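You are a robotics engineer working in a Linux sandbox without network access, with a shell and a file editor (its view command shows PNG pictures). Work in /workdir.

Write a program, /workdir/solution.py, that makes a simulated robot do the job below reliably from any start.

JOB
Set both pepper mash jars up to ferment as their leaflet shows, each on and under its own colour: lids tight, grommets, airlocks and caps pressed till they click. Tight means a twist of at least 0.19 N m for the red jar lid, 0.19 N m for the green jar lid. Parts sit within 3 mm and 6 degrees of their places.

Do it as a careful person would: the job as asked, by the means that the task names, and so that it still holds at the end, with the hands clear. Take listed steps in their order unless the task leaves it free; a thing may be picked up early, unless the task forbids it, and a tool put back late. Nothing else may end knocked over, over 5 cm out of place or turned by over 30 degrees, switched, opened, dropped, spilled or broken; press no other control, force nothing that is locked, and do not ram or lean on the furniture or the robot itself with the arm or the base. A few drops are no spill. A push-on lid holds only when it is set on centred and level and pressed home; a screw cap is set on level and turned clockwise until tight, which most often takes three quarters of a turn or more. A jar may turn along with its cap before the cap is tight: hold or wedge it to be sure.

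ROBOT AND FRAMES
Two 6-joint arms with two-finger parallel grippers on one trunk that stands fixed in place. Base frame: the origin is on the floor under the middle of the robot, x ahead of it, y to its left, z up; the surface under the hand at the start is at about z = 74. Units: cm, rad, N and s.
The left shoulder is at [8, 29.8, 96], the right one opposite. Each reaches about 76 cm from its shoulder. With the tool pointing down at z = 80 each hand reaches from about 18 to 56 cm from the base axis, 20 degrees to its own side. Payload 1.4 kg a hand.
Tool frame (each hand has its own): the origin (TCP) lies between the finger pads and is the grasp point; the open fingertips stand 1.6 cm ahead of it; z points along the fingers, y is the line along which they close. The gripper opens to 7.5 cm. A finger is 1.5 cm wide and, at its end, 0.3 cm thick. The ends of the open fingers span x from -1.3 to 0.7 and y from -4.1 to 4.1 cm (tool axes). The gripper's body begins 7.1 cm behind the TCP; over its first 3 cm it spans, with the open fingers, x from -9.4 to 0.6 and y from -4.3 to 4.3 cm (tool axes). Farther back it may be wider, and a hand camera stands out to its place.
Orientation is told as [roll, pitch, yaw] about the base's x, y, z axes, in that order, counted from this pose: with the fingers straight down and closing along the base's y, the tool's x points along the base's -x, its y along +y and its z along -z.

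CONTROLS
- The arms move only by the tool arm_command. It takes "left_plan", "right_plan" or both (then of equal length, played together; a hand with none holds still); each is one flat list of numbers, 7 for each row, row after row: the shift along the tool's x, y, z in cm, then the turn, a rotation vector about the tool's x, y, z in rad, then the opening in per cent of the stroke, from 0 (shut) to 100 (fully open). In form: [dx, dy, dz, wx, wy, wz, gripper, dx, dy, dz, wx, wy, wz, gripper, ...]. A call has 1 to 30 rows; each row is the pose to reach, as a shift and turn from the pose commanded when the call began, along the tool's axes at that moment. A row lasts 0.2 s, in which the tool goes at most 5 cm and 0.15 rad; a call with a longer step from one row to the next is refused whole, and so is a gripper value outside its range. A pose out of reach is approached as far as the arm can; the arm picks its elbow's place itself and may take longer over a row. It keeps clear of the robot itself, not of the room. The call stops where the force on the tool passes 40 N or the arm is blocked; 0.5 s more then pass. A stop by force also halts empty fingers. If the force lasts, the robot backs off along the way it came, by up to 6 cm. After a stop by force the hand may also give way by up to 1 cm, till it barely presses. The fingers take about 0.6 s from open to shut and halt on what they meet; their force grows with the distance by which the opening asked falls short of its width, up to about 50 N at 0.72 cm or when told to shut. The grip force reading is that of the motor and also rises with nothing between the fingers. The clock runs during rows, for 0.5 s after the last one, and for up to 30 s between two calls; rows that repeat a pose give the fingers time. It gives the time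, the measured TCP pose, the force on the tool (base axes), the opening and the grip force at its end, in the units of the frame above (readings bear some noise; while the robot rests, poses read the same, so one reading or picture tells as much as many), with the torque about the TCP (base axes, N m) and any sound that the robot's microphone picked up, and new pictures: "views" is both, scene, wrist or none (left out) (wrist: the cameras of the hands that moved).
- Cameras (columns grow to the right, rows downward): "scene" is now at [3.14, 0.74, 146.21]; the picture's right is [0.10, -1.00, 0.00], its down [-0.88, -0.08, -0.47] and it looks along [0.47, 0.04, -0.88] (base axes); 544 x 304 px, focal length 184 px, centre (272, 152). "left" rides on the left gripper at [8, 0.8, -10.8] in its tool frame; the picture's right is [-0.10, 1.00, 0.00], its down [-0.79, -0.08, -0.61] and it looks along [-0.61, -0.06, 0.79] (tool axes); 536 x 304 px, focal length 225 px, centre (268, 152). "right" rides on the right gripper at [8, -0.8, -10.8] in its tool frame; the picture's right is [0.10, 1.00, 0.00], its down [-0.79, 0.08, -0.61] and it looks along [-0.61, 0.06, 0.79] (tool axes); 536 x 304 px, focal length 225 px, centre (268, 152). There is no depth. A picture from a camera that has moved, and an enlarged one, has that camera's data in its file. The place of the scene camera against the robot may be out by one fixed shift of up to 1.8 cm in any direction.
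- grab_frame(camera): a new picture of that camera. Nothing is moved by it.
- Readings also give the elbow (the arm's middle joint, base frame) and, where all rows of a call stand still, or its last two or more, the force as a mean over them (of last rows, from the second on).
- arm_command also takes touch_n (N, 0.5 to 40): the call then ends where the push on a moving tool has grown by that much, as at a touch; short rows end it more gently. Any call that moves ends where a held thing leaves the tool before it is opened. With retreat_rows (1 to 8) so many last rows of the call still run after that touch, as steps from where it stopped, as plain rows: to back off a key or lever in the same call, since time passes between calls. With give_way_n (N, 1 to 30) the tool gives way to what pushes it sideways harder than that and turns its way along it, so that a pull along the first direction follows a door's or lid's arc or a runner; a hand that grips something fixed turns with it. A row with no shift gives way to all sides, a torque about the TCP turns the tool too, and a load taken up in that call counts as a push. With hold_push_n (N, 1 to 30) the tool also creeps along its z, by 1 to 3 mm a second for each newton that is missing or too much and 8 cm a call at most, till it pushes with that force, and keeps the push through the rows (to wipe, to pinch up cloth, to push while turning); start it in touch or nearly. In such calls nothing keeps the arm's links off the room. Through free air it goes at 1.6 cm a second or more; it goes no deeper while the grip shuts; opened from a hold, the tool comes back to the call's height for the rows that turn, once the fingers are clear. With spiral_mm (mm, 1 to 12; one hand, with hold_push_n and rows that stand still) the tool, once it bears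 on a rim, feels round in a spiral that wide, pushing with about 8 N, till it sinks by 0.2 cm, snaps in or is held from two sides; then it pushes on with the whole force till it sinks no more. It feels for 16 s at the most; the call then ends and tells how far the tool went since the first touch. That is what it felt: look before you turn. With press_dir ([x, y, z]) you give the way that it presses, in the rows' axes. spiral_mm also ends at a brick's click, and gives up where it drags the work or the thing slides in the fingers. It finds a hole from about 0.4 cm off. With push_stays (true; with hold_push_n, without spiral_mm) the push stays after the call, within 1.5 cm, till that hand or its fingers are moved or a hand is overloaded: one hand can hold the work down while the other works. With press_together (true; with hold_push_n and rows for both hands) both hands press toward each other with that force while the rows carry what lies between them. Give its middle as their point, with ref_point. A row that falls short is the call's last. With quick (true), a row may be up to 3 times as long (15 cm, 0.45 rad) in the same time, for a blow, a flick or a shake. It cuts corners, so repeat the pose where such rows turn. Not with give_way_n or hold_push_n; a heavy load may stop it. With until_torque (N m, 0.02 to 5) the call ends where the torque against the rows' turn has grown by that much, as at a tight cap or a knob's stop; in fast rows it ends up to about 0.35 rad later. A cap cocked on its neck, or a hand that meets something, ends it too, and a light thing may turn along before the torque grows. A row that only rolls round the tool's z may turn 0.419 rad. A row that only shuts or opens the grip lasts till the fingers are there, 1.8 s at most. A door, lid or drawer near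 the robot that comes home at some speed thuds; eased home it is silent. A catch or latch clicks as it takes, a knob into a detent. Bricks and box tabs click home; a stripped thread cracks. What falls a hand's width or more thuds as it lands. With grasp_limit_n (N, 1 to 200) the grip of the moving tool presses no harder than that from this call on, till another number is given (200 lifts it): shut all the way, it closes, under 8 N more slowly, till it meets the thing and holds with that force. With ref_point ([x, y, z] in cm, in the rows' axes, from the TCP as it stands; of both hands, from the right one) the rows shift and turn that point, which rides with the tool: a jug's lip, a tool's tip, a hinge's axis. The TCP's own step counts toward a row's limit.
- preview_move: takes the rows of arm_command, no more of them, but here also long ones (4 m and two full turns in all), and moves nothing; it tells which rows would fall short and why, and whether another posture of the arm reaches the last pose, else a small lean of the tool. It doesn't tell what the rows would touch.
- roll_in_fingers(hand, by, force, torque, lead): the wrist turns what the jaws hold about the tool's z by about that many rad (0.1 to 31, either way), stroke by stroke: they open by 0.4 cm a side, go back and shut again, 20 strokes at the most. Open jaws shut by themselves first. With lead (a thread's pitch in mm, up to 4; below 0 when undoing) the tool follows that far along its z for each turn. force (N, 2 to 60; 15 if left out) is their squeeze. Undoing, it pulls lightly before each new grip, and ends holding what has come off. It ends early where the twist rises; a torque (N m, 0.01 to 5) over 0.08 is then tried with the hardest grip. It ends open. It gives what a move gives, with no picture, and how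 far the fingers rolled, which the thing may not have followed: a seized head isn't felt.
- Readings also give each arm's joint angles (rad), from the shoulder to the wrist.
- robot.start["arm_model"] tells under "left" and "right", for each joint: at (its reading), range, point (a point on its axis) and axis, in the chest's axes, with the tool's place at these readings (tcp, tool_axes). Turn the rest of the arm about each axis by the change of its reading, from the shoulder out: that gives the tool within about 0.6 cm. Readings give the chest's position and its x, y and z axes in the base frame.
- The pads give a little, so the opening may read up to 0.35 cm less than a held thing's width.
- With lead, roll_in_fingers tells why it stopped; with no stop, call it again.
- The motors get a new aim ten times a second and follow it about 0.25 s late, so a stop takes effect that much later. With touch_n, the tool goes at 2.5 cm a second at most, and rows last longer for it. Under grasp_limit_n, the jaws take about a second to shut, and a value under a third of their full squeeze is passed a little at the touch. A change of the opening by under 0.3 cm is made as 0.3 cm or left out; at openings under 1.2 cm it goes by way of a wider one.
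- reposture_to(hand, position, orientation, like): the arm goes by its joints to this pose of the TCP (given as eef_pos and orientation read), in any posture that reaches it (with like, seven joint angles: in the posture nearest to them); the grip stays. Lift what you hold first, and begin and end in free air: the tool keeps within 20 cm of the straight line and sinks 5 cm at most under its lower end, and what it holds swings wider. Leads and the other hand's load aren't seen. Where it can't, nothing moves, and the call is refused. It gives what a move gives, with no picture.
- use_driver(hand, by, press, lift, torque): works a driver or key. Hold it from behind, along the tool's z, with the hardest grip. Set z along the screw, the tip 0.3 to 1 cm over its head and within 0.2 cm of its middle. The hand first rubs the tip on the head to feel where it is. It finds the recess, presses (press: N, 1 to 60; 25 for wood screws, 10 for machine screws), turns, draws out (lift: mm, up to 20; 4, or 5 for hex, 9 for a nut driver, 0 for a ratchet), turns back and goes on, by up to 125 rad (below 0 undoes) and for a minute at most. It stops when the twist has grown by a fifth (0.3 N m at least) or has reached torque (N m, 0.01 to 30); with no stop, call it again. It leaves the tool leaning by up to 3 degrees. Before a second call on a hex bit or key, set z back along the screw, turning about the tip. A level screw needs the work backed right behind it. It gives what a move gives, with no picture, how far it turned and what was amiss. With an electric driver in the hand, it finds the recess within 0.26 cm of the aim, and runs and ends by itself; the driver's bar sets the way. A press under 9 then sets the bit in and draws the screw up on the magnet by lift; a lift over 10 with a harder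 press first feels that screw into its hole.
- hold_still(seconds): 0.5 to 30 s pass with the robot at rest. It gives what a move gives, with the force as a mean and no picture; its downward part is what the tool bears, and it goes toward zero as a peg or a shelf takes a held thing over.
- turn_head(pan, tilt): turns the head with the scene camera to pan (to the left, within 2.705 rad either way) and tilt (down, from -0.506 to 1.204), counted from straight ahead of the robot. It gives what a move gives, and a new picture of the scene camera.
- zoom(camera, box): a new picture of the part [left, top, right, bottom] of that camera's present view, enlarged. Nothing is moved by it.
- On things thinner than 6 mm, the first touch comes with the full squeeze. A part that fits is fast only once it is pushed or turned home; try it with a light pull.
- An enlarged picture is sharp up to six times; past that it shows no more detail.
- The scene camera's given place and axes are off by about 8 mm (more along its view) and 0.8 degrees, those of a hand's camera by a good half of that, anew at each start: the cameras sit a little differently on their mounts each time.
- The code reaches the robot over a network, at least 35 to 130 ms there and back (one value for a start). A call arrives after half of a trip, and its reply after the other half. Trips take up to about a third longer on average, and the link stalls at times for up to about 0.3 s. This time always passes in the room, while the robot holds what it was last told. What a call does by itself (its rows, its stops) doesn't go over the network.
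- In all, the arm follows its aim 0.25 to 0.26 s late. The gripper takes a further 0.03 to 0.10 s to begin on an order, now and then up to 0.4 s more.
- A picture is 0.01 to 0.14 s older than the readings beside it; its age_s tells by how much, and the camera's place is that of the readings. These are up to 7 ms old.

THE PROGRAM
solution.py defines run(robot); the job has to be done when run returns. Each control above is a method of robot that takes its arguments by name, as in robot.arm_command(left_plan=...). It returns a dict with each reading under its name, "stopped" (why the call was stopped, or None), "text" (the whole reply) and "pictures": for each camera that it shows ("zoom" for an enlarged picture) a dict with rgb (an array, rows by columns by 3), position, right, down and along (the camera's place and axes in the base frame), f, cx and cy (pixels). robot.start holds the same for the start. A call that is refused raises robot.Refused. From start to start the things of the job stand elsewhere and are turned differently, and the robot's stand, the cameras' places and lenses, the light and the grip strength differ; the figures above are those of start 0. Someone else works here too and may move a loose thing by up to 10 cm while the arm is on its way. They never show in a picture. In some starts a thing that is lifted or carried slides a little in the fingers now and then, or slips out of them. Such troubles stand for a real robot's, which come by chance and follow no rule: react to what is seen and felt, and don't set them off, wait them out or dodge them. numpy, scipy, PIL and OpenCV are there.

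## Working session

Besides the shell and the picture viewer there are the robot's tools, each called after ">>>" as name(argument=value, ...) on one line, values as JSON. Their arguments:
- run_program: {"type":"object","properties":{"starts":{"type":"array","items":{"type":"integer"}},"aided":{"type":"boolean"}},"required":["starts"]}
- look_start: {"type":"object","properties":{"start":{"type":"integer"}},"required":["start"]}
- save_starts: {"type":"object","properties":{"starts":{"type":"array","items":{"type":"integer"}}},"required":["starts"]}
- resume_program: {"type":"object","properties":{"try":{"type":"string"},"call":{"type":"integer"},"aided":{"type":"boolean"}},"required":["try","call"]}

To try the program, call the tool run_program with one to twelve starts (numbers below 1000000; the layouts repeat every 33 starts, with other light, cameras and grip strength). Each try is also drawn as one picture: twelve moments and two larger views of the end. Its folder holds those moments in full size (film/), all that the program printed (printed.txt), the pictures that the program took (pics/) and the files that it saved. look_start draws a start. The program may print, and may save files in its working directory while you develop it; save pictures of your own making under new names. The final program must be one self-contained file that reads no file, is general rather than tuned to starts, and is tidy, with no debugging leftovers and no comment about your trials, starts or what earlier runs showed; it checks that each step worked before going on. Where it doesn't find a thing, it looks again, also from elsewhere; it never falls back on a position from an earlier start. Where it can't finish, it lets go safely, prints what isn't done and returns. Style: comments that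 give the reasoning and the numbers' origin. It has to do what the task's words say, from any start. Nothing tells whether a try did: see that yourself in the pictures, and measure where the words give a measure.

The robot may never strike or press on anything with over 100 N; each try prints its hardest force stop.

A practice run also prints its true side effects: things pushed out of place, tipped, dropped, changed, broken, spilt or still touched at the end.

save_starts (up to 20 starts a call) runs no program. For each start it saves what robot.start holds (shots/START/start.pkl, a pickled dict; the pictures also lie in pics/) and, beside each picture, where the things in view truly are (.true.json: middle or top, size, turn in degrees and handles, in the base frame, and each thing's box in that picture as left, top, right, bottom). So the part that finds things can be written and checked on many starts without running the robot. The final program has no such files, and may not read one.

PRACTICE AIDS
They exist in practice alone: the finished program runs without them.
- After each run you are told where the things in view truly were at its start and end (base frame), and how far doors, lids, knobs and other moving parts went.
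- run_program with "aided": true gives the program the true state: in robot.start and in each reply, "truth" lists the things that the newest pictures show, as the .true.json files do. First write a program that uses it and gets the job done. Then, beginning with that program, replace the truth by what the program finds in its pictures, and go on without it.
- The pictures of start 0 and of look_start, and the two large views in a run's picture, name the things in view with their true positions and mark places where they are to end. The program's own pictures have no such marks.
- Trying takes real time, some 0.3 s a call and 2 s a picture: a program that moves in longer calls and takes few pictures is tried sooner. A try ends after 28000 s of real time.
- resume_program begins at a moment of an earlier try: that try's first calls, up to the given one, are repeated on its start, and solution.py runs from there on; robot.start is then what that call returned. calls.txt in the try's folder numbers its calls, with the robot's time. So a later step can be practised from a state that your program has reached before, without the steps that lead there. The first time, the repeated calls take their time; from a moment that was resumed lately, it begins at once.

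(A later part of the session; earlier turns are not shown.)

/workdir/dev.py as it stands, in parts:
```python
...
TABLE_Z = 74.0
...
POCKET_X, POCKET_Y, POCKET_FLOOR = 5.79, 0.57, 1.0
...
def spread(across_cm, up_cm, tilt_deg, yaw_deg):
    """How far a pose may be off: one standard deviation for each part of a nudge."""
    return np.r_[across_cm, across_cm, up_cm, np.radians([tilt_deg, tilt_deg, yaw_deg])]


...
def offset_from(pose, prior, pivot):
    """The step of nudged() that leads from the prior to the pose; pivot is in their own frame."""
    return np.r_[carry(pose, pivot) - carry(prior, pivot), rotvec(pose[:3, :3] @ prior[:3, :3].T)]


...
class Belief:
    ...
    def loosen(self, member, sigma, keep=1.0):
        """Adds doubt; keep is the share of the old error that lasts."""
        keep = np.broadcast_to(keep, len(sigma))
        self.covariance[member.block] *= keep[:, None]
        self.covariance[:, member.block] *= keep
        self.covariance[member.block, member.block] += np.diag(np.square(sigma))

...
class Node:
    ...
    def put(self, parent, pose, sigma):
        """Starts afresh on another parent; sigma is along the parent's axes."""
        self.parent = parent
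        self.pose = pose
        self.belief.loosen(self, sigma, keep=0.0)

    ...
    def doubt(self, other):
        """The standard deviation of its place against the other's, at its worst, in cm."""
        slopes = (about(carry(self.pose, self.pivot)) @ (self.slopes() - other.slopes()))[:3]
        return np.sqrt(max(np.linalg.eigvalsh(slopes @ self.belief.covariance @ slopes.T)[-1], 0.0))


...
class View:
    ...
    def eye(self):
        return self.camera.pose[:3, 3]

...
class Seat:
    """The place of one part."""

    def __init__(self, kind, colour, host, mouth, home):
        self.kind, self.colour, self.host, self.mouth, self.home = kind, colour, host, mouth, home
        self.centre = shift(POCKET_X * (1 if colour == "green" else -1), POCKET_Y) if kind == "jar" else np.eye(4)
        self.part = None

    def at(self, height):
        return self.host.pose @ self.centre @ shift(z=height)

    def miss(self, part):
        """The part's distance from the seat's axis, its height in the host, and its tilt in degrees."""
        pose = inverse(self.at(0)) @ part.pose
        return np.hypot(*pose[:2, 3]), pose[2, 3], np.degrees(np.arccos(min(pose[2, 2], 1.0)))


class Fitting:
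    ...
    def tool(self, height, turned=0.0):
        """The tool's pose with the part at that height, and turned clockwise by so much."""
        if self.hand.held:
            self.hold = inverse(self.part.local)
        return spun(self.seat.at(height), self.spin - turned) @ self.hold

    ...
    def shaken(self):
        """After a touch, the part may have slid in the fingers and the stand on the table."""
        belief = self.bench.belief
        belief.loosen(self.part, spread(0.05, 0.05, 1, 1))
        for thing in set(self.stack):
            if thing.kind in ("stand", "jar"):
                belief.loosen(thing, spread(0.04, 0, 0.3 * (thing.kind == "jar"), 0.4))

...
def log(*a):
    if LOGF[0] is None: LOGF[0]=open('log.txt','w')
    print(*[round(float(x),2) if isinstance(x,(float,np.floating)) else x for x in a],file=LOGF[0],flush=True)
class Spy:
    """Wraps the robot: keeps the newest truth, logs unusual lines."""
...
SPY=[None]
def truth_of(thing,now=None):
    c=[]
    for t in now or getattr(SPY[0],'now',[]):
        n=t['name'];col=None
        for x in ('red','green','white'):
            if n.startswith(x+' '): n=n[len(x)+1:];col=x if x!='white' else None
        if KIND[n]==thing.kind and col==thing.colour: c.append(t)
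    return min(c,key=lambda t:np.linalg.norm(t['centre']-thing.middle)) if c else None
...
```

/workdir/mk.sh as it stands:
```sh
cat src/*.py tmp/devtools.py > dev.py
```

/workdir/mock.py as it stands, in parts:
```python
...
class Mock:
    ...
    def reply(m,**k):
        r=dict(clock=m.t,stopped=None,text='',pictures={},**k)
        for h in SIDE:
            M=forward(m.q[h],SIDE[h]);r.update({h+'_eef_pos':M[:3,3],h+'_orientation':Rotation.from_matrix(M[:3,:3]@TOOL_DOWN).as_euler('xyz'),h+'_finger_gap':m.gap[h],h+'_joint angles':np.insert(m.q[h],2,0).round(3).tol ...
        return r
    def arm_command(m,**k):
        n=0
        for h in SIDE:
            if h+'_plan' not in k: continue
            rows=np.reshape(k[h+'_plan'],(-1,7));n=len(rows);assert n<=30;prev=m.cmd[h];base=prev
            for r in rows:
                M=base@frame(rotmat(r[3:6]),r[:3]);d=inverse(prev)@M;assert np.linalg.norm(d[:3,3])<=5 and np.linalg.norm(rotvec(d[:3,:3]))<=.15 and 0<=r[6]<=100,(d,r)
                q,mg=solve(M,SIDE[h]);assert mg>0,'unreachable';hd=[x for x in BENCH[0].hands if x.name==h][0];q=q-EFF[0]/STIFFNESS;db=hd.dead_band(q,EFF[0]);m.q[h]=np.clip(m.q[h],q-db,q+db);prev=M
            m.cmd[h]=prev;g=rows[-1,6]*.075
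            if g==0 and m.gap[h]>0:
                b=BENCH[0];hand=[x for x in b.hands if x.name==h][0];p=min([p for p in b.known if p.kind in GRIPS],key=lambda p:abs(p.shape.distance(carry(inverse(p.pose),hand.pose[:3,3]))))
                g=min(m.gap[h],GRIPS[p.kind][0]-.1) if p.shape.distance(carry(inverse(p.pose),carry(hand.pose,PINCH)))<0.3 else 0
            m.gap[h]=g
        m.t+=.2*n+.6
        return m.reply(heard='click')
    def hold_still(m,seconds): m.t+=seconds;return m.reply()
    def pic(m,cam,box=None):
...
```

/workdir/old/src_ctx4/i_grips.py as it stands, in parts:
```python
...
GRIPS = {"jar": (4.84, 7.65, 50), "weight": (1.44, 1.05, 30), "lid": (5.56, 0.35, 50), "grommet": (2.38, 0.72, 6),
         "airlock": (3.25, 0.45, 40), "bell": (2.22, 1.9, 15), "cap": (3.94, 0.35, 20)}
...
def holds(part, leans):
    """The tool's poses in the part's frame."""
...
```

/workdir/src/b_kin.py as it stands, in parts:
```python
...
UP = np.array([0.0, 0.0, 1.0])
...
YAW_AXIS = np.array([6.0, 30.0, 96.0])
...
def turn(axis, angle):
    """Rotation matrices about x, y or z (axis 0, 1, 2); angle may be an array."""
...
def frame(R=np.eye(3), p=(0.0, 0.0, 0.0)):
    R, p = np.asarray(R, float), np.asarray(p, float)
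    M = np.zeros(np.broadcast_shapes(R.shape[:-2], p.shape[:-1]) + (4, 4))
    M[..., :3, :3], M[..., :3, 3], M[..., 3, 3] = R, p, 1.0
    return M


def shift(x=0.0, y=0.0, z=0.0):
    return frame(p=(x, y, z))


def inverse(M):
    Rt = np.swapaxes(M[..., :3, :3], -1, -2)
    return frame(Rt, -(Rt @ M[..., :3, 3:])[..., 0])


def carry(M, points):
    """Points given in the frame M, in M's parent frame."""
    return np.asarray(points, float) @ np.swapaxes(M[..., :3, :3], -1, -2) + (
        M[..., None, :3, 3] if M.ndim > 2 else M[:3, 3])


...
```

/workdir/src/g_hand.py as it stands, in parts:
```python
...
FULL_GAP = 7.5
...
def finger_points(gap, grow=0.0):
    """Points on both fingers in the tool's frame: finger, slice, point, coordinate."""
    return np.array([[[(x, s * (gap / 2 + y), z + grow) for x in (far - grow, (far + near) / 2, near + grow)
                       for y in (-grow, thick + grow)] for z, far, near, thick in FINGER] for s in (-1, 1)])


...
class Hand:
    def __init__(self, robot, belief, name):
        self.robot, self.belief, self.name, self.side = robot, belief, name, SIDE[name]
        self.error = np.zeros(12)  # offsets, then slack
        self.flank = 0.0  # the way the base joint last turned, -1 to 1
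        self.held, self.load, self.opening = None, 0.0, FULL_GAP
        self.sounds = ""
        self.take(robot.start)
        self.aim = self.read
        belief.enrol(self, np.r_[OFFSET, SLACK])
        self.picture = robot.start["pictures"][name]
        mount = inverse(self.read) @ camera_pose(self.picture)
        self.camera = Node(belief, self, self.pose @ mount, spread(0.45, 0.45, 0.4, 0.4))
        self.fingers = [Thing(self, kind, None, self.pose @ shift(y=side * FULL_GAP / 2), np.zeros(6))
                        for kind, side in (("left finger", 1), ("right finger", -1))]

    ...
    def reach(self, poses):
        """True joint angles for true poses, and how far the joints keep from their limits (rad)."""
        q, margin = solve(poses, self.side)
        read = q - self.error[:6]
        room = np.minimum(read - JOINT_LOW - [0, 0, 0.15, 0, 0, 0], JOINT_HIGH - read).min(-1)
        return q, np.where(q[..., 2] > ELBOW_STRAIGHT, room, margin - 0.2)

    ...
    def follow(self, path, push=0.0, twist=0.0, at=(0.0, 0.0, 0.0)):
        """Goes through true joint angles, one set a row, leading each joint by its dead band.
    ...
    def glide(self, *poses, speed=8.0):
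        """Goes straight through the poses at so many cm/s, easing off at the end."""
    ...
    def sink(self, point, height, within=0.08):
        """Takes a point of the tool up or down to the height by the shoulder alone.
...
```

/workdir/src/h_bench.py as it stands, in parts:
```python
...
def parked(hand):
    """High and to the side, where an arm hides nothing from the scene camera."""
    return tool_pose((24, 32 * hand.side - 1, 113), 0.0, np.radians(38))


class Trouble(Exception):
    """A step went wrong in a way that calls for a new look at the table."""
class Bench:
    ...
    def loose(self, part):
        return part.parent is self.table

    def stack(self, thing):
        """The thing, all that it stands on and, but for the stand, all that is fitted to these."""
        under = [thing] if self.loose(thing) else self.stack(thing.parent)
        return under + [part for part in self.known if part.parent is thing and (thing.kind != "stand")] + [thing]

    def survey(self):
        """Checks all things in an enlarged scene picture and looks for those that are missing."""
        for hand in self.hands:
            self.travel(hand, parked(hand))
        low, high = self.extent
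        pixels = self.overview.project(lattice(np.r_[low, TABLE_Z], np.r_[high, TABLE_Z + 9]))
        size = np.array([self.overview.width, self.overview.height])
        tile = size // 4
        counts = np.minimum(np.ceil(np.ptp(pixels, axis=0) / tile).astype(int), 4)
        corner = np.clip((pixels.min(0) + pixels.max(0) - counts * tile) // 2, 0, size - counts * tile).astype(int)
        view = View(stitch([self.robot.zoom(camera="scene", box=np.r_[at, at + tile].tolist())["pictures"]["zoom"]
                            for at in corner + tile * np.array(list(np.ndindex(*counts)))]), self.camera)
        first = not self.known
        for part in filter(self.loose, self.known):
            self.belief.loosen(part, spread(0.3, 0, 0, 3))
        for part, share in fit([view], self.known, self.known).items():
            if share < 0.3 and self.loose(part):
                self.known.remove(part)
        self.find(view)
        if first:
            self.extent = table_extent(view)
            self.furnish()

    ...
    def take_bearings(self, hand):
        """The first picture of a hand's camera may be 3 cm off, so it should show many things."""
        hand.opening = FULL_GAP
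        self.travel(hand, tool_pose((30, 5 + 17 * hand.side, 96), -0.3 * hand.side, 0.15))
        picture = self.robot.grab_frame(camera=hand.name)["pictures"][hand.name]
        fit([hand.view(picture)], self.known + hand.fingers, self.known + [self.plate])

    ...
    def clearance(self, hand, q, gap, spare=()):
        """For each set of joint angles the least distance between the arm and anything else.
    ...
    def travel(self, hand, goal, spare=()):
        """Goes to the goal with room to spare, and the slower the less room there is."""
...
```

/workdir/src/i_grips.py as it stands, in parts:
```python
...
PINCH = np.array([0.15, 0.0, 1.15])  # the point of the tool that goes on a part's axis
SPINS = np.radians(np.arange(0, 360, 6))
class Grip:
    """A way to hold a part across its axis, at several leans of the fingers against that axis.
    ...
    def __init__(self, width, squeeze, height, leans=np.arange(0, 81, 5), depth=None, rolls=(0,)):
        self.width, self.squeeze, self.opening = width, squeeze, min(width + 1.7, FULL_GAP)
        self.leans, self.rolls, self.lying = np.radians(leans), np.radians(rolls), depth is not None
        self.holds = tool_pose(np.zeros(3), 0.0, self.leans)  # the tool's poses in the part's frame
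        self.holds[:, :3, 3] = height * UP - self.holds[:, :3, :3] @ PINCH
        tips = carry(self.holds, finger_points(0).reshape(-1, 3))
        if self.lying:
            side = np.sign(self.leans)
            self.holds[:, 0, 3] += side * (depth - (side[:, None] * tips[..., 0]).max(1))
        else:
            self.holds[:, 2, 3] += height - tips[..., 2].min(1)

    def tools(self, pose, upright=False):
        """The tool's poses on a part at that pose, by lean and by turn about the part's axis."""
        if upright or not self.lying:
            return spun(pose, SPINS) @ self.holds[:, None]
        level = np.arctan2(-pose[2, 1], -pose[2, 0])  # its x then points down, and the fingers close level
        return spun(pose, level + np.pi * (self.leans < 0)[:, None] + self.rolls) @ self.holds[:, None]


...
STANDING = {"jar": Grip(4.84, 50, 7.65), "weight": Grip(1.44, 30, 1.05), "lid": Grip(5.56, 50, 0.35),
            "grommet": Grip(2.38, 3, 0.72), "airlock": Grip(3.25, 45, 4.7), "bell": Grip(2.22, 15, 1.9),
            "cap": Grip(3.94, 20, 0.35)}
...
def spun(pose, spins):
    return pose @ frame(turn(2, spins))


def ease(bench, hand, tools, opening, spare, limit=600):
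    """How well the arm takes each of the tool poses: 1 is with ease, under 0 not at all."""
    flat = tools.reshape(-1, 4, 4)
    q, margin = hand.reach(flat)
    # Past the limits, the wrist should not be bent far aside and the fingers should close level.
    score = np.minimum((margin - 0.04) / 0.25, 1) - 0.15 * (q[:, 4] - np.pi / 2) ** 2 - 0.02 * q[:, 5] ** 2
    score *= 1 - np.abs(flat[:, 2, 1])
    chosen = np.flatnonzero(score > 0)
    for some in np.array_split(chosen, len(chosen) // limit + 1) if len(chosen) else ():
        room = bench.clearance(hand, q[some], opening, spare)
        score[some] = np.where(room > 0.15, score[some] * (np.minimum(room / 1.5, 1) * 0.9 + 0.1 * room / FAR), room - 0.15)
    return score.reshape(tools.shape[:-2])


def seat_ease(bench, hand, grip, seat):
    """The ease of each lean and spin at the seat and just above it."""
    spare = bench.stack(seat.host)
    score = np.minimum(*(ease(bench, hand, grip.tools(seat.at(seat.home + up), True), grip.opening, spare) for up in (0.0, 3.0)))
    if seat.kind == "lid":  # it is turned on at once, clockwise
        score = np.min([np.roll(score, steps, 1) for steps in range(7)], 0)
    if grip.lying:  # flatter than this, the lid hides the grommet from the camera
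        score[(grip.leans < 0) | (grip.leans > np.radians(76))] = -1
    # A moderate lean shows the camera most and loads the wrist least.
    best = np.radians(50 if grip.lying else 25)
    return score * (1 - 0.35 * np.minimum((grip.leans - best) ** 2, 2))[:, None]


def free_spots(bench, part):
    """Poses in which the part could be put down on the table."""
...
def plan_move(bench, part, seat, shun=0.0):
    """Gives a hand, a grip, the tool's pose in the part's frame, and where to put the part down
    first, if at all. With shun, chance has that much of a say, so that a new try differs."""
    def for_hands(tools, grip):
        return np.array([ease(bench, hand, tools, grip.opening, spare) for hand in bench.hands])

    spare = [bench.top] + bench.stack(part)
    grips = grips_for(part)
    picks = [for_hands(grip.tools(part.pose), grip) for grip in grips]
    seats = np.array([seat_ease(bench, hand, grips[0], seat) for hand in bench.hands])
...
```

```bash
cd /workdir; mkdir -p old/src_ctx5 && cp src/* old/src_ctx5/
cat > src/j_job.py <<'EOF'


# ---------------------------------------------------------------------------
# Picking a part up and putting it down
# ---------------------------------------------------------------------------

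SEEN = 0.25  # the least share of met edges for a thing that is where it is thought to be
JAR_WEIGHT = 2.9  # N, from how far the joints give under it; the other parts are too light to tell


def see(bench, hand, *things, wide=False):
    """Looks at the things, and once more with a wider search if one of them doesn't show."""
    for _ in range(2):
        met = bench.look(hand, *things, wide=wide)
        missing = [thing for thing in things if met.get(thing, SEEN) < SEEN]
        if not missing:
            return met
        for thing in missing:
            bench.belief.loosen(thing, spread(0.4, 0.3, 4, 6) if thing.parent is not bench.table else spread(0.8, 0, 0, 6))
    raise Trouble(f"the {missing[0].name} is not where it should be")


def lookout(bench, hand, tool):
    """A pose back from the grip that shows the part, with the fingers higher than any loose jar."""
    poses = np.array([shift(z=up) @ tool @ shift(z=-back) for back in (7, 10, 13, 16) for up in (0, 2, 4, 6)])
    q, margin = hand.reach(poses)
    room = bench.clearance(hand, q, hand.opening)
    score = np.minimum(margin / 0.15, 1) + np.minimum(room / 2.5, 1) + np.minimum(poses[:, 2, 3] - 86, 0) / 6
    score -= np.linalg.norm(poses[:, :3, 3] - tool[:3, 3], axis=1) / 50 + 9 * ((margin < 0.03) | (room < 0.3))
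    return poses[np.argmax(score)]


def close_on(hand, part, grip):
    hand.grip(0, grip.squeeze)
    if not 0.6 < hand.gap / grip.width < 1.15:
        hand.grip(grip.opening)
        raise Trouble(f"the fingers missed the {part.name}")
    centred = inverse(hand.pose) @ part.pose
    centred[1, 3] -= carry(centred, (0, 0, grip.height))[1]
    part.put(hand, hand.pose @ centred, np.r_[0.15, 0.05, 0.15, np.radians([1.5, 2.5, 1.5])])
    hand.held, hand.grasp = part, grip


def pick_up(bench, hand, part, grip, hold):
    bench.make_way(hand)
    if part.doubt(hand) > 1.2:
        bench.take_bearings(hand)
    hand.opening = grip.opening
    bench.travel(hand, lookout(bench, hand, part.pose @ hold))
    bench.belief.loosen(part, spread(0.15, 0, 0, 2))
    see(bench, hand, part, wide=True)
    bench.travel(hand, shift(z=0.7) @ part.pose @ hold, [bench.top])
    see(bench, hand, part)
    hand.take_aim(part.pose @ hold, PINCH, 0.7, within=0.08)
    hand.sink(PINCH, carry(part.pose @ hold, PINCH)[2], within=0.12)
    close_on(hand, part, grip)
    hand.load = JAR_WEIGHT * (part.kind == "jar")
    hand.glide(shift(z=2.5) @ hand.pose, speed=5)
    see(bench, hand, part)


def let_go(hand, parent, sigma, by=1.3):
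    part = hand.held
    pose = part.pose
    hand.held, hand.load = None, 0.0
    hand.grip(hand.grasp.width + by)
    part.put(parent, pose, sigma)


def withdraw(hand):
    hand.glide(shift(z=2.0) @ hand.pose @ shift(z=-1.5), speed=6)


def put_down(bench, hand, spots):
    """Puts the held part down at the one of the spots that suits the hand best."""
    part = hand.held
    poses = spun(spots[:, None], SPINS).reshape(-1, 4, 4)
    score = ease(bench, hand, poses @ inverse(part.local), hand.grasp.width + 1.3, [bench.top])
    if score.max() <= 0:
        raise Trouble(f"there is no place to put the {part.name} down")
    pose = poses[np.argmax(score)]
    bench.travel(hand, shift(z=2.0) @ pose @ inverse(part.local))
    bench.look(hand, part, wide=True)
    hand.load = 0.0
    hand.glide(shift(z=-0.1) @ pose @ inverse(part.local), speed=3)
    pose[:2, 3] = part.pose[:2, 3]
    let_go(hand, bench.table, np.zeros(6))
    part.put(bench.table, pose, spread(0.3, 0.02, 0.2, 6))
    withdraw(hand)


def fetch(bench, seat):
    """Gives a hand that holds the part for the seat in such a way that it reaches the seat."""
    for _ in range(4):
        parts = [part for part in bench.known if part.kind == seat.kind and part.colour in (seat.colour, None)
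                 and (bench.loose(part) or part is seat.part)]
        if not parts:
            raise Trouble(f"no {seat.kind} is to be seen")
        part = min(parts, key=lambda part: np.linalg.norm(part.middle - seat.at(0)[:3, 3]))
        hand, grip, hold, spot = plan_move(bench, part, seat, shun=0.4 * seat.failures)
        pick_up(bench, hand, part, grip, hold)
        if spot is None:
            return hand
        put_down(bench, hand, spot[None])
    raise Trouble(f"no grip on the {part.name} reaches its place")
EOF
cat > src/k_fit.py <<'EOF'


# ---------------------------------------------------------------------------
# Fitting a part
# ---------------------------------------------------------------------------

# The leaflet's steps: the part, what it goes on, and heights of its bottom over that thing's
# bottom, measured in pictures: where it first can touch, under which it surely has gone in,
# where it is let go, and where it is home.
STEPS = [("jar", "stand", 3.15, 2.65, 1.1, 1.2), ("weight", "jar", 9.15, 8.65, 7.7, 5.8),
         ("lid", "jar", 9.15, 8.7, 8.25, 7.95), ("grommet", "lid", 1.73, 1.52, 1.2, 1.2),
         ("airlock", "grommet", 1.5, 0.9, -0.2, -0.2), ("bell", "airlock", 6.7, 6.2, 5.05, 2.8),
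         ("cap", "airlock", 6.7, 6.35, 5.4, 5.4)]
# Where a part is tried in turn, in cm from where the pictures put its seat.
PECKS = [(0, 0), (0, 0), (0, 0), (0.1, 0), (-0.05, 0.09), (-0.05, -0.09)]
FINGERTIPS = Grip(1.3, 0, 1.52)  # on a grommet or a cap; this far apart they stand beside the grommet's hole
PUSHES = (8, 17, 22, 27, 32)  # N; the fits click at 10 to 20 N
# The twist is read from the motors. A lid that runs free reads 0.08 to 0.2 N m, mostly friction
# of the joints, so a reading that has grown by 0.3 N m is well over the 0.19 N m that are asked for.
FREE_TWIST, RISE, TIGHT = 0.14, 0.13, 0.3


class Seat:
    """The place of one part."""

    def __init__(self, colour, under, kind, mouth, inside, release, home):
        self.colour, self.under, self.kind = colour, under, kind
        self.mouth, self.inside, self.release, self.home = mouth, inside, release, home
        self.centre = shift(POCKET_X * (1 if colour == "green" else -1), POCKET_Y) if kind == "jar" else np.eye(4)
        self.part, self.done, self.failures = None, False, 0

    @property
    def host(self):
        return self.under.part if isinstance(self.under, Seat) else self.under

    def at(self, height):
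        return self.host.pose @ self.centre @ frame(p=np.multiply.outer(height, UP))

    def miss(self, part):
        """The part's distance from the seat's axis, its height in the host, and its tilt in degrees."""
        pose = inverse(self.at(0)) @ part.pose
        return np.hypot(*pose[:2, 3]), pose[2, 3], np.degrees(np.arccos(min(pose[2, 2], 1.0)))

    def has_taken(self, part):
        off, height, tilt = self.miss(part)
        return off < 0.35 and height < self.inside and tilt < 12


class Fitting:
    """One hand at work at a seat."""

    def __init__(self, bench, seat):
        self.bench, self.seat, self.stack = bench, seat, bench.stack(seat.host)
        self.hand = self.hold = None  # the tool's pose in the part's frame
        self.spin = self.stroke = 0.0

    def tool(self, height, turned=0.0):
        """The tool's pose with the part at that height, and turned clockwise by so much."""
        return spun(self.seat.at(height), self.spin - turned) @ self.hold

    @property
    def bottom(self):
        return inverse(self.hold)[:3, 3]

    @property
    def height(self):
        return carry(inverse(self.seat.at(0)) @ self.hand.pose, self.bottom)[2]

    def look(self, wide=False):
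        part = self.seat.part
        met = see(self.bench, self.hand, part, self.seat.host, wide=wide)
        if self.hand.held:
            self.hold = inverse(part.local)
        return met

    def shaken(self):
        """After a touch, the part may have slid in the fingers and the stand on the table."""
        belief = self.bench.belief
        belief.loosen(self.seat.part, spread(0.05, 0.05, 1, 1))
        for thing in set(self.stack):
            if thing.kind in ("stand", "jar"):
                belief.loosen(thing, spread(0.04, 0, 0.3 * (thing.kind == "jar"), 0.4))

    def choose_spin(self, opening):
        seat = self.seat
        spins = np.arange(4) * np.pi / 2 if seat.kind == "jar" else SPINS
        score = np.minimum(*[ease(self.bench, self.hand, spun(seat.at(height), spins) @ self.hold, opening, self.stack + [seat.part])
                             for height in (seat.release, seat.mouth + 1.5)])
        if seat.kind == "lid":  # as long a stroke as the arm makes with ease
            strokes = np.minimum.accumulate([np.roll(score, steps) for steps in range(19)])
            steps = max(np.count_nonzero(strokes.max(1) > 0.45) - 1, 4)
            score, self.stroke = strokes[steps], steps * SPINS[1]
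        if score.max() <= 0:
            raise Trouble(f"the hand can't get at the place of the {seat.part.name}")
        self.spin = spins[np.argmax(score)]

    def take_aim(self, height, aside=(0, 0), within=0.05):
        """Hovers over the height till a picture shows that nothing is left to correct."""
        for _ in range(3):
            self.look()
            if not self.hand.take_aim(shift(*aside) @ self.tool(height), self.bottom, 0.5, within):
                break

    def bring(self):
        """Fetches the part and lowers it into the mouth. If it stays on the rim, it is lifted and aimed anew."""
        bench, seat = self.bench, self.seat
        hand = self.hand = fetch(bench, seat)
        seat.part, self.hold = hand.held, inverse(hand.held.local)
        self.choose_spin(hand.grasp.opening)
        bench.travel(hand, self.tool(seat.mouth + 1.6))
        bench.belief.loosen(seat.part, np.r_[0.15, 0.02, 0.15, np.radians([1, 3, 1])])
        self.look(wide=True)
        for aside in PECKS:
            hand.glide(self.tool(seat.mouth + 0.5), speed=3)
            self.take_aim(seat.mouth, aside, 0.05 if seat.kind in ("grommet", "jar") else 0.07)
            hand.sink(self.bottom, seat.at(seat.inside - 0.45)[2, 3])
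            if seat.kind == "airlock":  # its stem is a tight fit all the way
                self.push(PUSHES[0])
            if self.height < seat.inside:
                break
            self.shaken()
        else:
            if seat.kind != "grommet":  # which finds its hole from this near once it is free
                raise Trouble(f"the {seat.part.name} doesn't go in")
        hand.load = 0.0
        if seat.kind != "airlock":
            hand.glide(self.tool(seat.release), speed=1.5)
        self.shaken()

    def return_to(self, grip, opening):
        """Brings empty fingers to where they hold or press the part in the seat."""
        bench, seat = self.bench, self.seat
        score = np.array([seat_ease(bench, hand, grip, seat) * (1 + 0.5 * (hand is self.hand)) for hand in bench.hands])
        side, lean, _ = np.unravel_index(np.argmax(score), score.shape)
        hand = self.hand = bench.hands[side]
        self.hold, hand.opening = grip.holds[lean], opening
        self.choose_spin(opening)
        bench.make_way(hand)
        bench.travel(hand, self.tool(seat.miss(seat.part)[1] + 1.0))
        self.look(wide=True)
        height = seat.miss(seat.part)[1]
        hand.take_aim(self.tool(height), self.bottom, 0.7, within=0.08)
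        hand.sink(self.bottom, seat.at(height)[2, 3], within=0.12)

    def take_hold(self):
        """Shuts the fingers on the part in the seat, which is round, so its turn can be set at will."""
        part = self.seat.part
        part.pose = frame((self.hand.pose @ inverse(self.hold))[:3, :3], part.pose[:3, 3])
        close_on(self.hand, part, STANDING[part.kind])

    def push(self, force):
        """Presses down and lets up in one call, since a call that ends pressed counts as blocked."""
        share = np.array([0.2, 0.4, 0.6, 0.8, 1, 1, 1, 1, 0.75, 0.5, 0.25, 0])
        start = self.height
        heights = start + (min(start, self.seat.home) - 0.15 - start) * np.maximum.accumulate(share)
        try:
            self.hand.follow(self.hand.reach(self.tool(heights))[0], push=force * share, at=self.bottom)
        except Overload:
            pass  # the arm has given all that it can in this posture
        self.shaken()

    def press_home(self):
        for force in PUSHES:
            if "snap" in self.hand.sounds:
                return
            self.push(force)
        if "snap" not in self.hand.sounds:
            raise Trouble(f"the {self.seat.part.name} hasn't clicked")

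    def twist(self):
        hand = self.hand
        return (hand.moment + np.cross(hand.pose[:3, 3] - self.seat.part.middle, hand.force) / 100)[2]

    def screw(self):
        """Turns the lid in small steps till it is tight. The pocket holds the square jar,
        and a push of 8 N keeps the lid on its thread and the stand on the table."""
        hand, hold = self.hand, self.hold
        turned, total, strained, free = 0.0, 0.0, 0.0, [FREE_TWIST] * 3
        while total < 5 * np.pi:
            if turned > self.stroke - 0.03:
                self.ease_off()
                self.look()
                let_go(hand, self.seat.host, spread(0.05, 0.05, 0.5, 1), by=2)
                height, self.hold = self.height, hold
                hand.follow(hand.reach(self.tool(height, np.linspace(turned, 0, int(turned / 0.13) + 2)[1:]))[0])
                self.take_hold()
                turned, self.hold = 0.0, inverse(self.seat.part.local)
            step = min(0.05 if strained else 0.14, self.stroke - turned)
            hand.follow(hand.reach(self.tool(self.height, turned + step * np.array([0.5, 1.0])))[0], push=8, at=self.bottom)
            turned, total = turned + step, total + step
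            rise = self.twist() - np.median(free)
            if rise < RISE:
                free.append(self.twist())
            strained = strained + step if rise > RISE or (strained and turned < 0.2) else 0.0
            # If the twist stays up without growing, the stand has begun to slide round.
            if rise > TIGHT or (strained > 0.5 and rise > 0.2):
                self.ease_off()
                self.bench.belief.loosen(self.stack[0], spread(0.3, 0, 0, 3))
                return
        self.ease_off()
        raise Trouble(f"the {self.seat.part.name} doesn't get tight")

    def ease_off(self):
        self.hand.follow(np.tile(self.hand.angles, (2, 1)), push=np.array([4, 0]), at=self.bottom)
        self.shaken()

    def release(self):
        seat = self.seat
        if seat.kind in ("weight", "bell"):  # the fingers open only a little in the mouth, and the part sinks home
            let_go(self.hand, seat.host, np.zeros(6), by=0.6)
            seat.part.put(seat.host, seat.at(seat.home), spread(0.15, 0.3, 2, 0))
        else:
            let_go(self.hand, seat.host, spread(0.08, 0.15, 2, 1))

    def check(self):
        """Measures the part in its seat, which from then on tells its pose better than a picture does."""
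        seat = self.seat
        withdraw(self.hand)
        self.look()
        off, height, tilt = seat.miss(seat.part)
        if off > 0.3 or abs(height - seat.home) > 0.35 or tilt > 6:
            raise Trouble(f"the {seat.part.name} doesn't sit right")
        own = inverse(seat.at(0)) @ seat.part.pose
        own[:3, :3] = turn(2, np.arctan2(own[1, 0], own[0, 0]))
        own[:3, 3] = np.clip(own[:3, 3], (-0.1, -0.1, seat.home - 0.15), (0.1, 0.1, seat.home + 0.15))
        seat.part.put(seat.host, seat.at(0) @ own, spread(0.06, 0.08, 0.4, 1.0))
        seat.done = True


def fit_part(bench, seat):
    """Does one step of the leaflet for one jar, or finishes it after a try that broke off."""
    work, kind = Fitting(bench, seat), seat.kind
    for hand in bench.hands:
        hand.sounds = ""
    resumed = seat.part in bench.known and seat.part.parent is seat.host and seat.has_taken(seat.part)
    if not resumed or kind in ("jar", "weight", "bell"):
        work.bring()
    elif kind in ("lid", "airlock"):
        work.return_to(STANDING[kind], STANDING[kind].opening)
        work.take_hold()
    if kind == "lid":
        work.screw()
    elif kind == "airlock":
        work.press_home()
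    if work.hand:
        work.release()
    if kind in ("grommet", "cap"):
        if work.hand:
            withdraw(work.hand)
        work.return_to(FINGERTIPS, FINGERTIPS.width)
        work.press_home()
    work.check()
EOF
cat > src/l_run.py <<'EOF'


# ---------------------------------------------------------------------------
# The job
# ---------------------------------------------------------------------------

TRIES = 4  # for each step


def free_hands(bench, seat):
    """After a step has broken off: leaves a held part in its seat or on the table, and backs away."""
    for hand in bench.hands:
        part = hand.held
        if part:
            hand.grip(0, hand.grasp.squeeze)
            if hand.gap < 0.4 * hand.grasp.width:  # it has slipped out
                let_go(hand, bench.table, np.zeros(6))
                bench.known.remove(part)
            elif seat.has_taken(part):
                let_go(hand, seat.host, spread(0.1, 0.2, 2, 1))
            else:
                withdraw(hand)
                put_down(bench, hand, free_spots(bench, part))
        if bench.clearance(hand, hand.angles[None], hand.gap)[0] < 1.0:
            withdraw(hand)


def run(robot):
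    bench = Bench(robot)
    stand, = (part for part in bench.parts if part.kind == "stand")
    seats = {}
    for kind, host, *heights in STEPS:
        for colour in ("red", "green"):
            seats[kind, colour] = Seat(colour, seats.get((host, colour), stand), kind, *heights)
    for seat in seats.values():
        while not seat.done and seat.failures < TRIES and (seat.under is stand or seat.under.done):
            try:
                fit_part(bench, seat)
            except (Trouble, Overload) as trouble:
                print(f"{seat.colour} {seat.kind}: {trouble}")
                seat.failures += 1
                free_hands(bench, seat)
                bench.survey()
    bench.survey()
    for seat in seats.values():
        if not seat.done:
            print(f"Not done: the {seat.kind} of the {seat.colour} jar")
EOF
python3 - <<'EOF'
import re
p='src/i_grips.py';s=open(p).read()
s=s.replace("self.width, self.squeeze, self.opening = width, squeeze, min(width + 1.7, FULL_GAP)","self.width, self.squeeze, self.height, self.opening = width, squeeze, height, min(width + 1.7, FULL_GAP)")
s=s.replace("""    score *= 1 - np.abs(flat[:, 2, 1])
""","""    score *= 1 - np.abs(flat[:, 2, 1])
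    score[(flat[:, 2] @ np.c_[finger_points(opening).reshape(-1, 3), np.ones(96)].T).min(1) < TABLE_Z + 0.1] = -1
""")
s=s.replace("""    spare = bench.stack(seat.host)
    score = np.minimum(*(ease(bench, hand, grip.tools(seat.at(seat.home + up), True), grip.opening, spare) for up in (0.0, 3.0)))""","""    spare = bench.stack(seat.host)
    score = np.minimum(*(ease(bench, hand, grip.tools(seat.at(height), True), grip.opening, spare)
                         for height in (seat.release, seat.mouth + 1.5)))""")
open(p,'w').write(s)
p='src/b_kin.py';s=open(p).read()
open(p,'w').write(s)
p='src/g_hand.py';s=open(p).read()
s=s.replace("self.held, self.load, self.opening = None, 0.0, FULL_GAP","self.held, self.grasp, self.load, self.opening = None, None, 0.0, FULL_GAP")
open(p,'w').write(s)
p='src/h_bench.py';s=open(p).read()
s=s.replace("""    def survey(self):
        \"\"\"Checks all things in an enlarged scene picture and looks for those that are missing.\"\"\"
        for hand in self.hands:
            self.travel(hand, parked(hand))
""","""    def make_way(self, worker=None):
        for hand in self.hands:
            if hand is not worker:
                self.travel(hand, parked(hand))

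    def survey(self):
        \"\"\"Checks all things in an enlarged scene picture and looks for those that are missing.\"\"\"
        self.make_way()
""")
open(p,'w').write(s)
EOF
cat > tmp/e9.py <<'EOF'
import traceback
def wrapm(cls,name,after):
    f=getattr(cls,name)
    def g(s,*a,**k):
        c=SPY[0].calls;r=f(s,*a,**k);after(s,r,SPY[0].calls-c,*a);return r
    setattr(cls,name,g)
def rep(tag,w,m=None):
    seat,hand=w.seat,w.hand;part=seat.part
    d=(inverse(seat.at(0))@part.pose);e=part.middle-seat.at(0)[:3,3];tp,th=truth_of(part),truth_of(seat.host);s=''
    if tp and th and m is not None:
        o=carry(frame(turn(2,np.radians(th['yaw']))),seat.centre[:3,3]);s='| true %s z %.2f tilt %s/%s'%((np.array(tp['centre'])-th['centre']-o)[:2],tp['foot_top_z'][0]-th['foot_top_z'][0],tp['tilt'],th['tilt'])
        if part.kind=='lid': s+=' yaw %d %d'%(tp['yaw'],th['yaw'])
    log('  %s t%.0f est %s z %.2f tilt %.1f %s'%(tag,SPY[0].clock,e[:2],d[2,3] if not hand.held and m is not None else w.height,seat.miss(part)[2],s),'' if m is None else '#%d met %.2f %.2f'%(NV[0],m.get(part,-1),m.get(seat.host,-1)))
W=[None]
def lean_of(h): return np.degrees(np.arccos(-h[2,2]))
wrapm(Fitting,'__init__',lambda s,r,c,*a:(W.__setitem__(0,s),log('==',s.seat.colour,s.seat.kind,'t%.0f'%SPY[0].clock,'call',SPY[0].calls)))
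wrapm(Fitting,'choose_spin',lambda s,r,c,*a:log('  at seat',s.hand.name,'lean %.0f'%lean_of(s.hold),'gap',s.hand.gap,'stroke %.0f'%np.degrees(s.stroke),'r %.0f'%np.linalg.norm(s.seat.at(0)[:2,3]-YAW_AXIS[:2]*[1,s.hand.side])))
wrapm(Fitting,'look',lambda s,r,c,*a:rep('look',s,r))
wrapm(Hand,'sink',lambda s,r,c,*a:W[0] and W[0].hand is s and W[0].seat.part and rep('sunk(aim %d, %d) %s'%(AIM[0],c,r),W[0]))
AIM=[0];wrapm(Hand,'take_aim',lambda s,r,c,*a:AIM.__setitem__(0,c))
wrapm(Fitting,'push',lambda s,r,c,*a:log('    push',a[0],'z %.2f'%s.height))
TW=[];wrapm(Fitting,'twist',lambda s,r,c,*a:TW.append(r) if not TW or TW[-1]!=r else 0)
wrapm(Fitting,'ease_off',lambda s,r,c,*a:(log('    twist',' '.join('%d'%(100*x) for x in TW),'z %.2f'%s.height),TW.clear()))
_pick=pick_up
def pick_up(bench,hand,part,grip,hold):
    log('  pick',part.name,part.middle,hand.name,np.array(plan_move.last),'w',grip.width,'#%d'%NV[0]);_pick(bench,hand,part,grip,hold)
    log('    picked gap',hand.gap,'hold err',offset_from(inverse(part.local),hold,PINCH)*[1,1,1,57,57,57],'t%.0f'%SPY[0].clock)
_see=see
def see(bench,hand,*things,**k):
    n=NV[0];m=_see(bench,hand,*things,**k)
    if NV[0]>n+1: log('    second look #%d'%NV[0],[round(m.get(t,-1),2) for t in things])
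    return m
_fp=fit_part
def fit_part(b,seat):
    try: _fp(b,seat)
    except (Trouble,Overload) as e:
        log('TROUBLE',e,'#%d'%NV[0],'call',SPY[0].calls,[f.name for f in traceback.extract_tb(e.__traceback__) if f.name!='g'][2:]);raise
wrapm(Bench,'survey',lambda s,r,c,*a:log('survey #%d t%.0f missing'%(NV[0],SPY[0].clock),[p.name for p in s.parts if p not in s.known]))
_run=run
def run(robot):
    try: _run(Spy(robot));log('END t%.0f'%SPY[0].clock)
    except Exception: log('CRASH',traceback.format_exc())
EOF
python3 - <<'EOF'
p='/workdir/mock.py';s=open(p).read()
s=s.replace("if p.kind in GRIPS]","if p.kind in STANDING]").replace("g=min(m.gap[h],GRIPS[p.kind][0]-.1) if","g=min(m.gap[h],(STANDING[p.kind].width if m.gap[h]>STANDING[p.kind].width-.2 else .9)-.1) if").replace("heard='click'","heard='snap'")
s=s.replace("    def hold_still(","    def reposture_to(m,**k): return m.reply()\n    def hold_still(")
open(p,'w').write(s)
EOF
sh mk.sh; sh ex.sh tmp/e9.py; time ./py mock.py 4 | tail -20; cut -c1-200 /tmp/mock/log.txt | grep -v "look t" | head -70
```

```text
sim 559 s, 156 pictures, real 28 s
   [2] heard snap
   [5] heard snap
survey #4 t5 missing []
== red jar t5 call 12
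  pick red jar [60.24 24.45 78.57] left [ 1. 25.  1.  1.] w 4.84 #4
   [9] heard snap
   [11] heard snap
   [12] heard snap
   [13] heard snap
   [14] heard snap
   [15] heard snap
   [16] heard snap
   [17] heard snap
   [18] heard snap
   [19] heard snap
   [20] heard snap
    picked gap 4.74 hold err [ 0.02 -0.01  0.34  0.16 -0.38  0.03] t20
  at seat left lean 25 gap 4.74 stroke 0 r 54
   [24] heard snap
   [25] heard snap
   [26] heard snap
   [27] heard snap
   [28] heard snap
   [29] heard snap
   [30] heard snap
   [31] heard snap
   [32] heard snap
  sunk(aim 2, 1) True t32 est [-0.22  0.05] z 2.21 tilt 0.8  
   [34] heard snap
   [35] heard snap
   [36] heard snap
== green jar t36 call 45
  pick green jar [ 48.5  -14.14  78.57] left [ 0.98 35.    1.    0.99] w 4.84 #12
   [39] heard snap
   [41] heard snap
   [42] heard snap
   [43] heard snap
   [44] heard snap
   [45] heard snap
   [46] heard snap
   [47] heard snap
   [48] heard snap
   [49] heard snap
   [50] heard snap
   [52] heard snap
    picked gap 4.74 hold err [ 0.08 -0.08  0.44 -0.67 -0.11 -0.1 ] t52
  at seat left lean 36 gap 4.74 stroke 0 r 60
   [55] heard snap
   [57] heard snap
   [58] heard snap
   [59] heard snap
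   [60] heard snap
   [61] heard snap
   [62] heard snap
   [63] heard snap
   [64] heard snap
   [65] heard snap
   [66] heard snap
   [67] heard snap
   [68] heard snap
   [69] heard snap
   [70] heard snap
   [71] heard snap
   [72] heard snap
   [73] heard snap
   [74] heard snap
   [75] heard snap
   [76] heard snap
   [77] heard snap
   [78] heard snap
real	0m28.555s
user	0m27.026s
sys	0m0.573s
```

```bash
cd /workdir; grep -v "heard\|look t\|sunk" /tmp/mock/log.txt | cut -c1-170 | tail -48
```

```text
  at seat left lean 25 gap 5.46 stroke 96 r 54
    twist 60 z 8.20
== green lid t183 call 200
  pick green lid [41.84 -4.6  74.86] left [ 0.96 35.    0.98  0.98] w 5.56 #42
    picked gap 5.46 hold err [ 0.07 -0.17  0.36 -0.2  -0.44  0.05] t199
  at seat left lean 35 gap 5.46 stroke 66 r 60
    twist 10 z 8.00
    twist 60 z 7.96
== red grommet t238 call 254
  pick red grommet [46.14  3.07 74.75] left [ 0.97 25.    0.96  1.  ] w 2.38 #51
    picked gap 2.28 hold err [ 0.2  -0.09  0.35 -0.11 -0.42 -0.01] t252
  at seat left lean 25 gap 2.28 stroke 0 r 54
  at seat left lean 25 gap 3.68 stroke 0 r 54
== green grommet t290 call 311
  pick green grommet [37.29  2.26 74.75] left [ 0.99 35.    1.    0.99] w 2.38 #60
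    picked gap 2.28 hold err [ 0.17 -0.1   0.29 -0.18 -0.36  0.02] t304
  at seat left lean 35 gap 2.28 stroke 0 r 60
  at seat left lean 35 gap 3.68 stroke 0 r 60
== red airlock t336 call 362
  pick red airlock [48.   35.31 75.62] left [ 0.67 75.    0.93  1.  ] w 3.25 #69
    picked gap 3.15 hold err [-0.27  0.    0.14  0.08 -0.27  0.27] t351
  at seat left lean 75 gap 3.15 stroke 0 r 54
    push 8 z -0.38
== green airlock t370 call 394
  pick green airlock [ 30.74 -19.84  75.62] right [ 0.93 75.    1.    1.  ] w 3.25 #76
    picked gap 3.15 hold err [-0.17 -0.    0.01 -0.01  0.01 -0.13] t392
  at seat right lean 75 gap 3.15 stroke 0 r 58
    push 8 z -0.37
== red bell t414 call 429
  pick bell [42.26  8.79 75.47] left [ 1. 30.  1.  1.] w 2.22 #83
    picked gap 2.12 hold err [ 0.17 -0.1   0.3   0.06 -0.37  0.06] t432
  at seat left lean 30 gap 2.12 stroke 0 r 54
== green bell t447 call 460
  pick bell [ 39.03 -11.28  75.47] left [ 0.98 40.    1.    0.97] w 2.22 #89
    picked gap 2.12 hold err [ 0.11 -0.16  0.39 -0.27 -0.38  0.09] t461
  at seat left lean 40 gap 2.12 stroke 0 r 59
== red cap t476 call 490
  pick red cap [30.33 38.67 74.77] left [ 0.9  40.    0.89  1.  ] w 3.94 #95
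    picked gap 3.84 hold err [ 0.   -0.01 -0.1  -0.01  0.46 -0.08] t487
  at seat left lean 40 gap 3.84 stroke 0 r 54
  at seat left lean 30 gap 5.24 stroke 0 r 54
== green cap t514 call 527
  pick green cap [30.87  6.11 74.77] left [ 0.98 40.    1.    0.97] w 3.94 #102
    picked gap 3.84 hold err [ 0.12 -0.16  0.25 -0.32 -0.29 -0.06] t529
  at seat left lean 40 gap 3.84 stroke 0 r 59
  at seat left lean 40 gap 5.24 stroke 0 r 59
survey #111 t559 missing []
END t559
```

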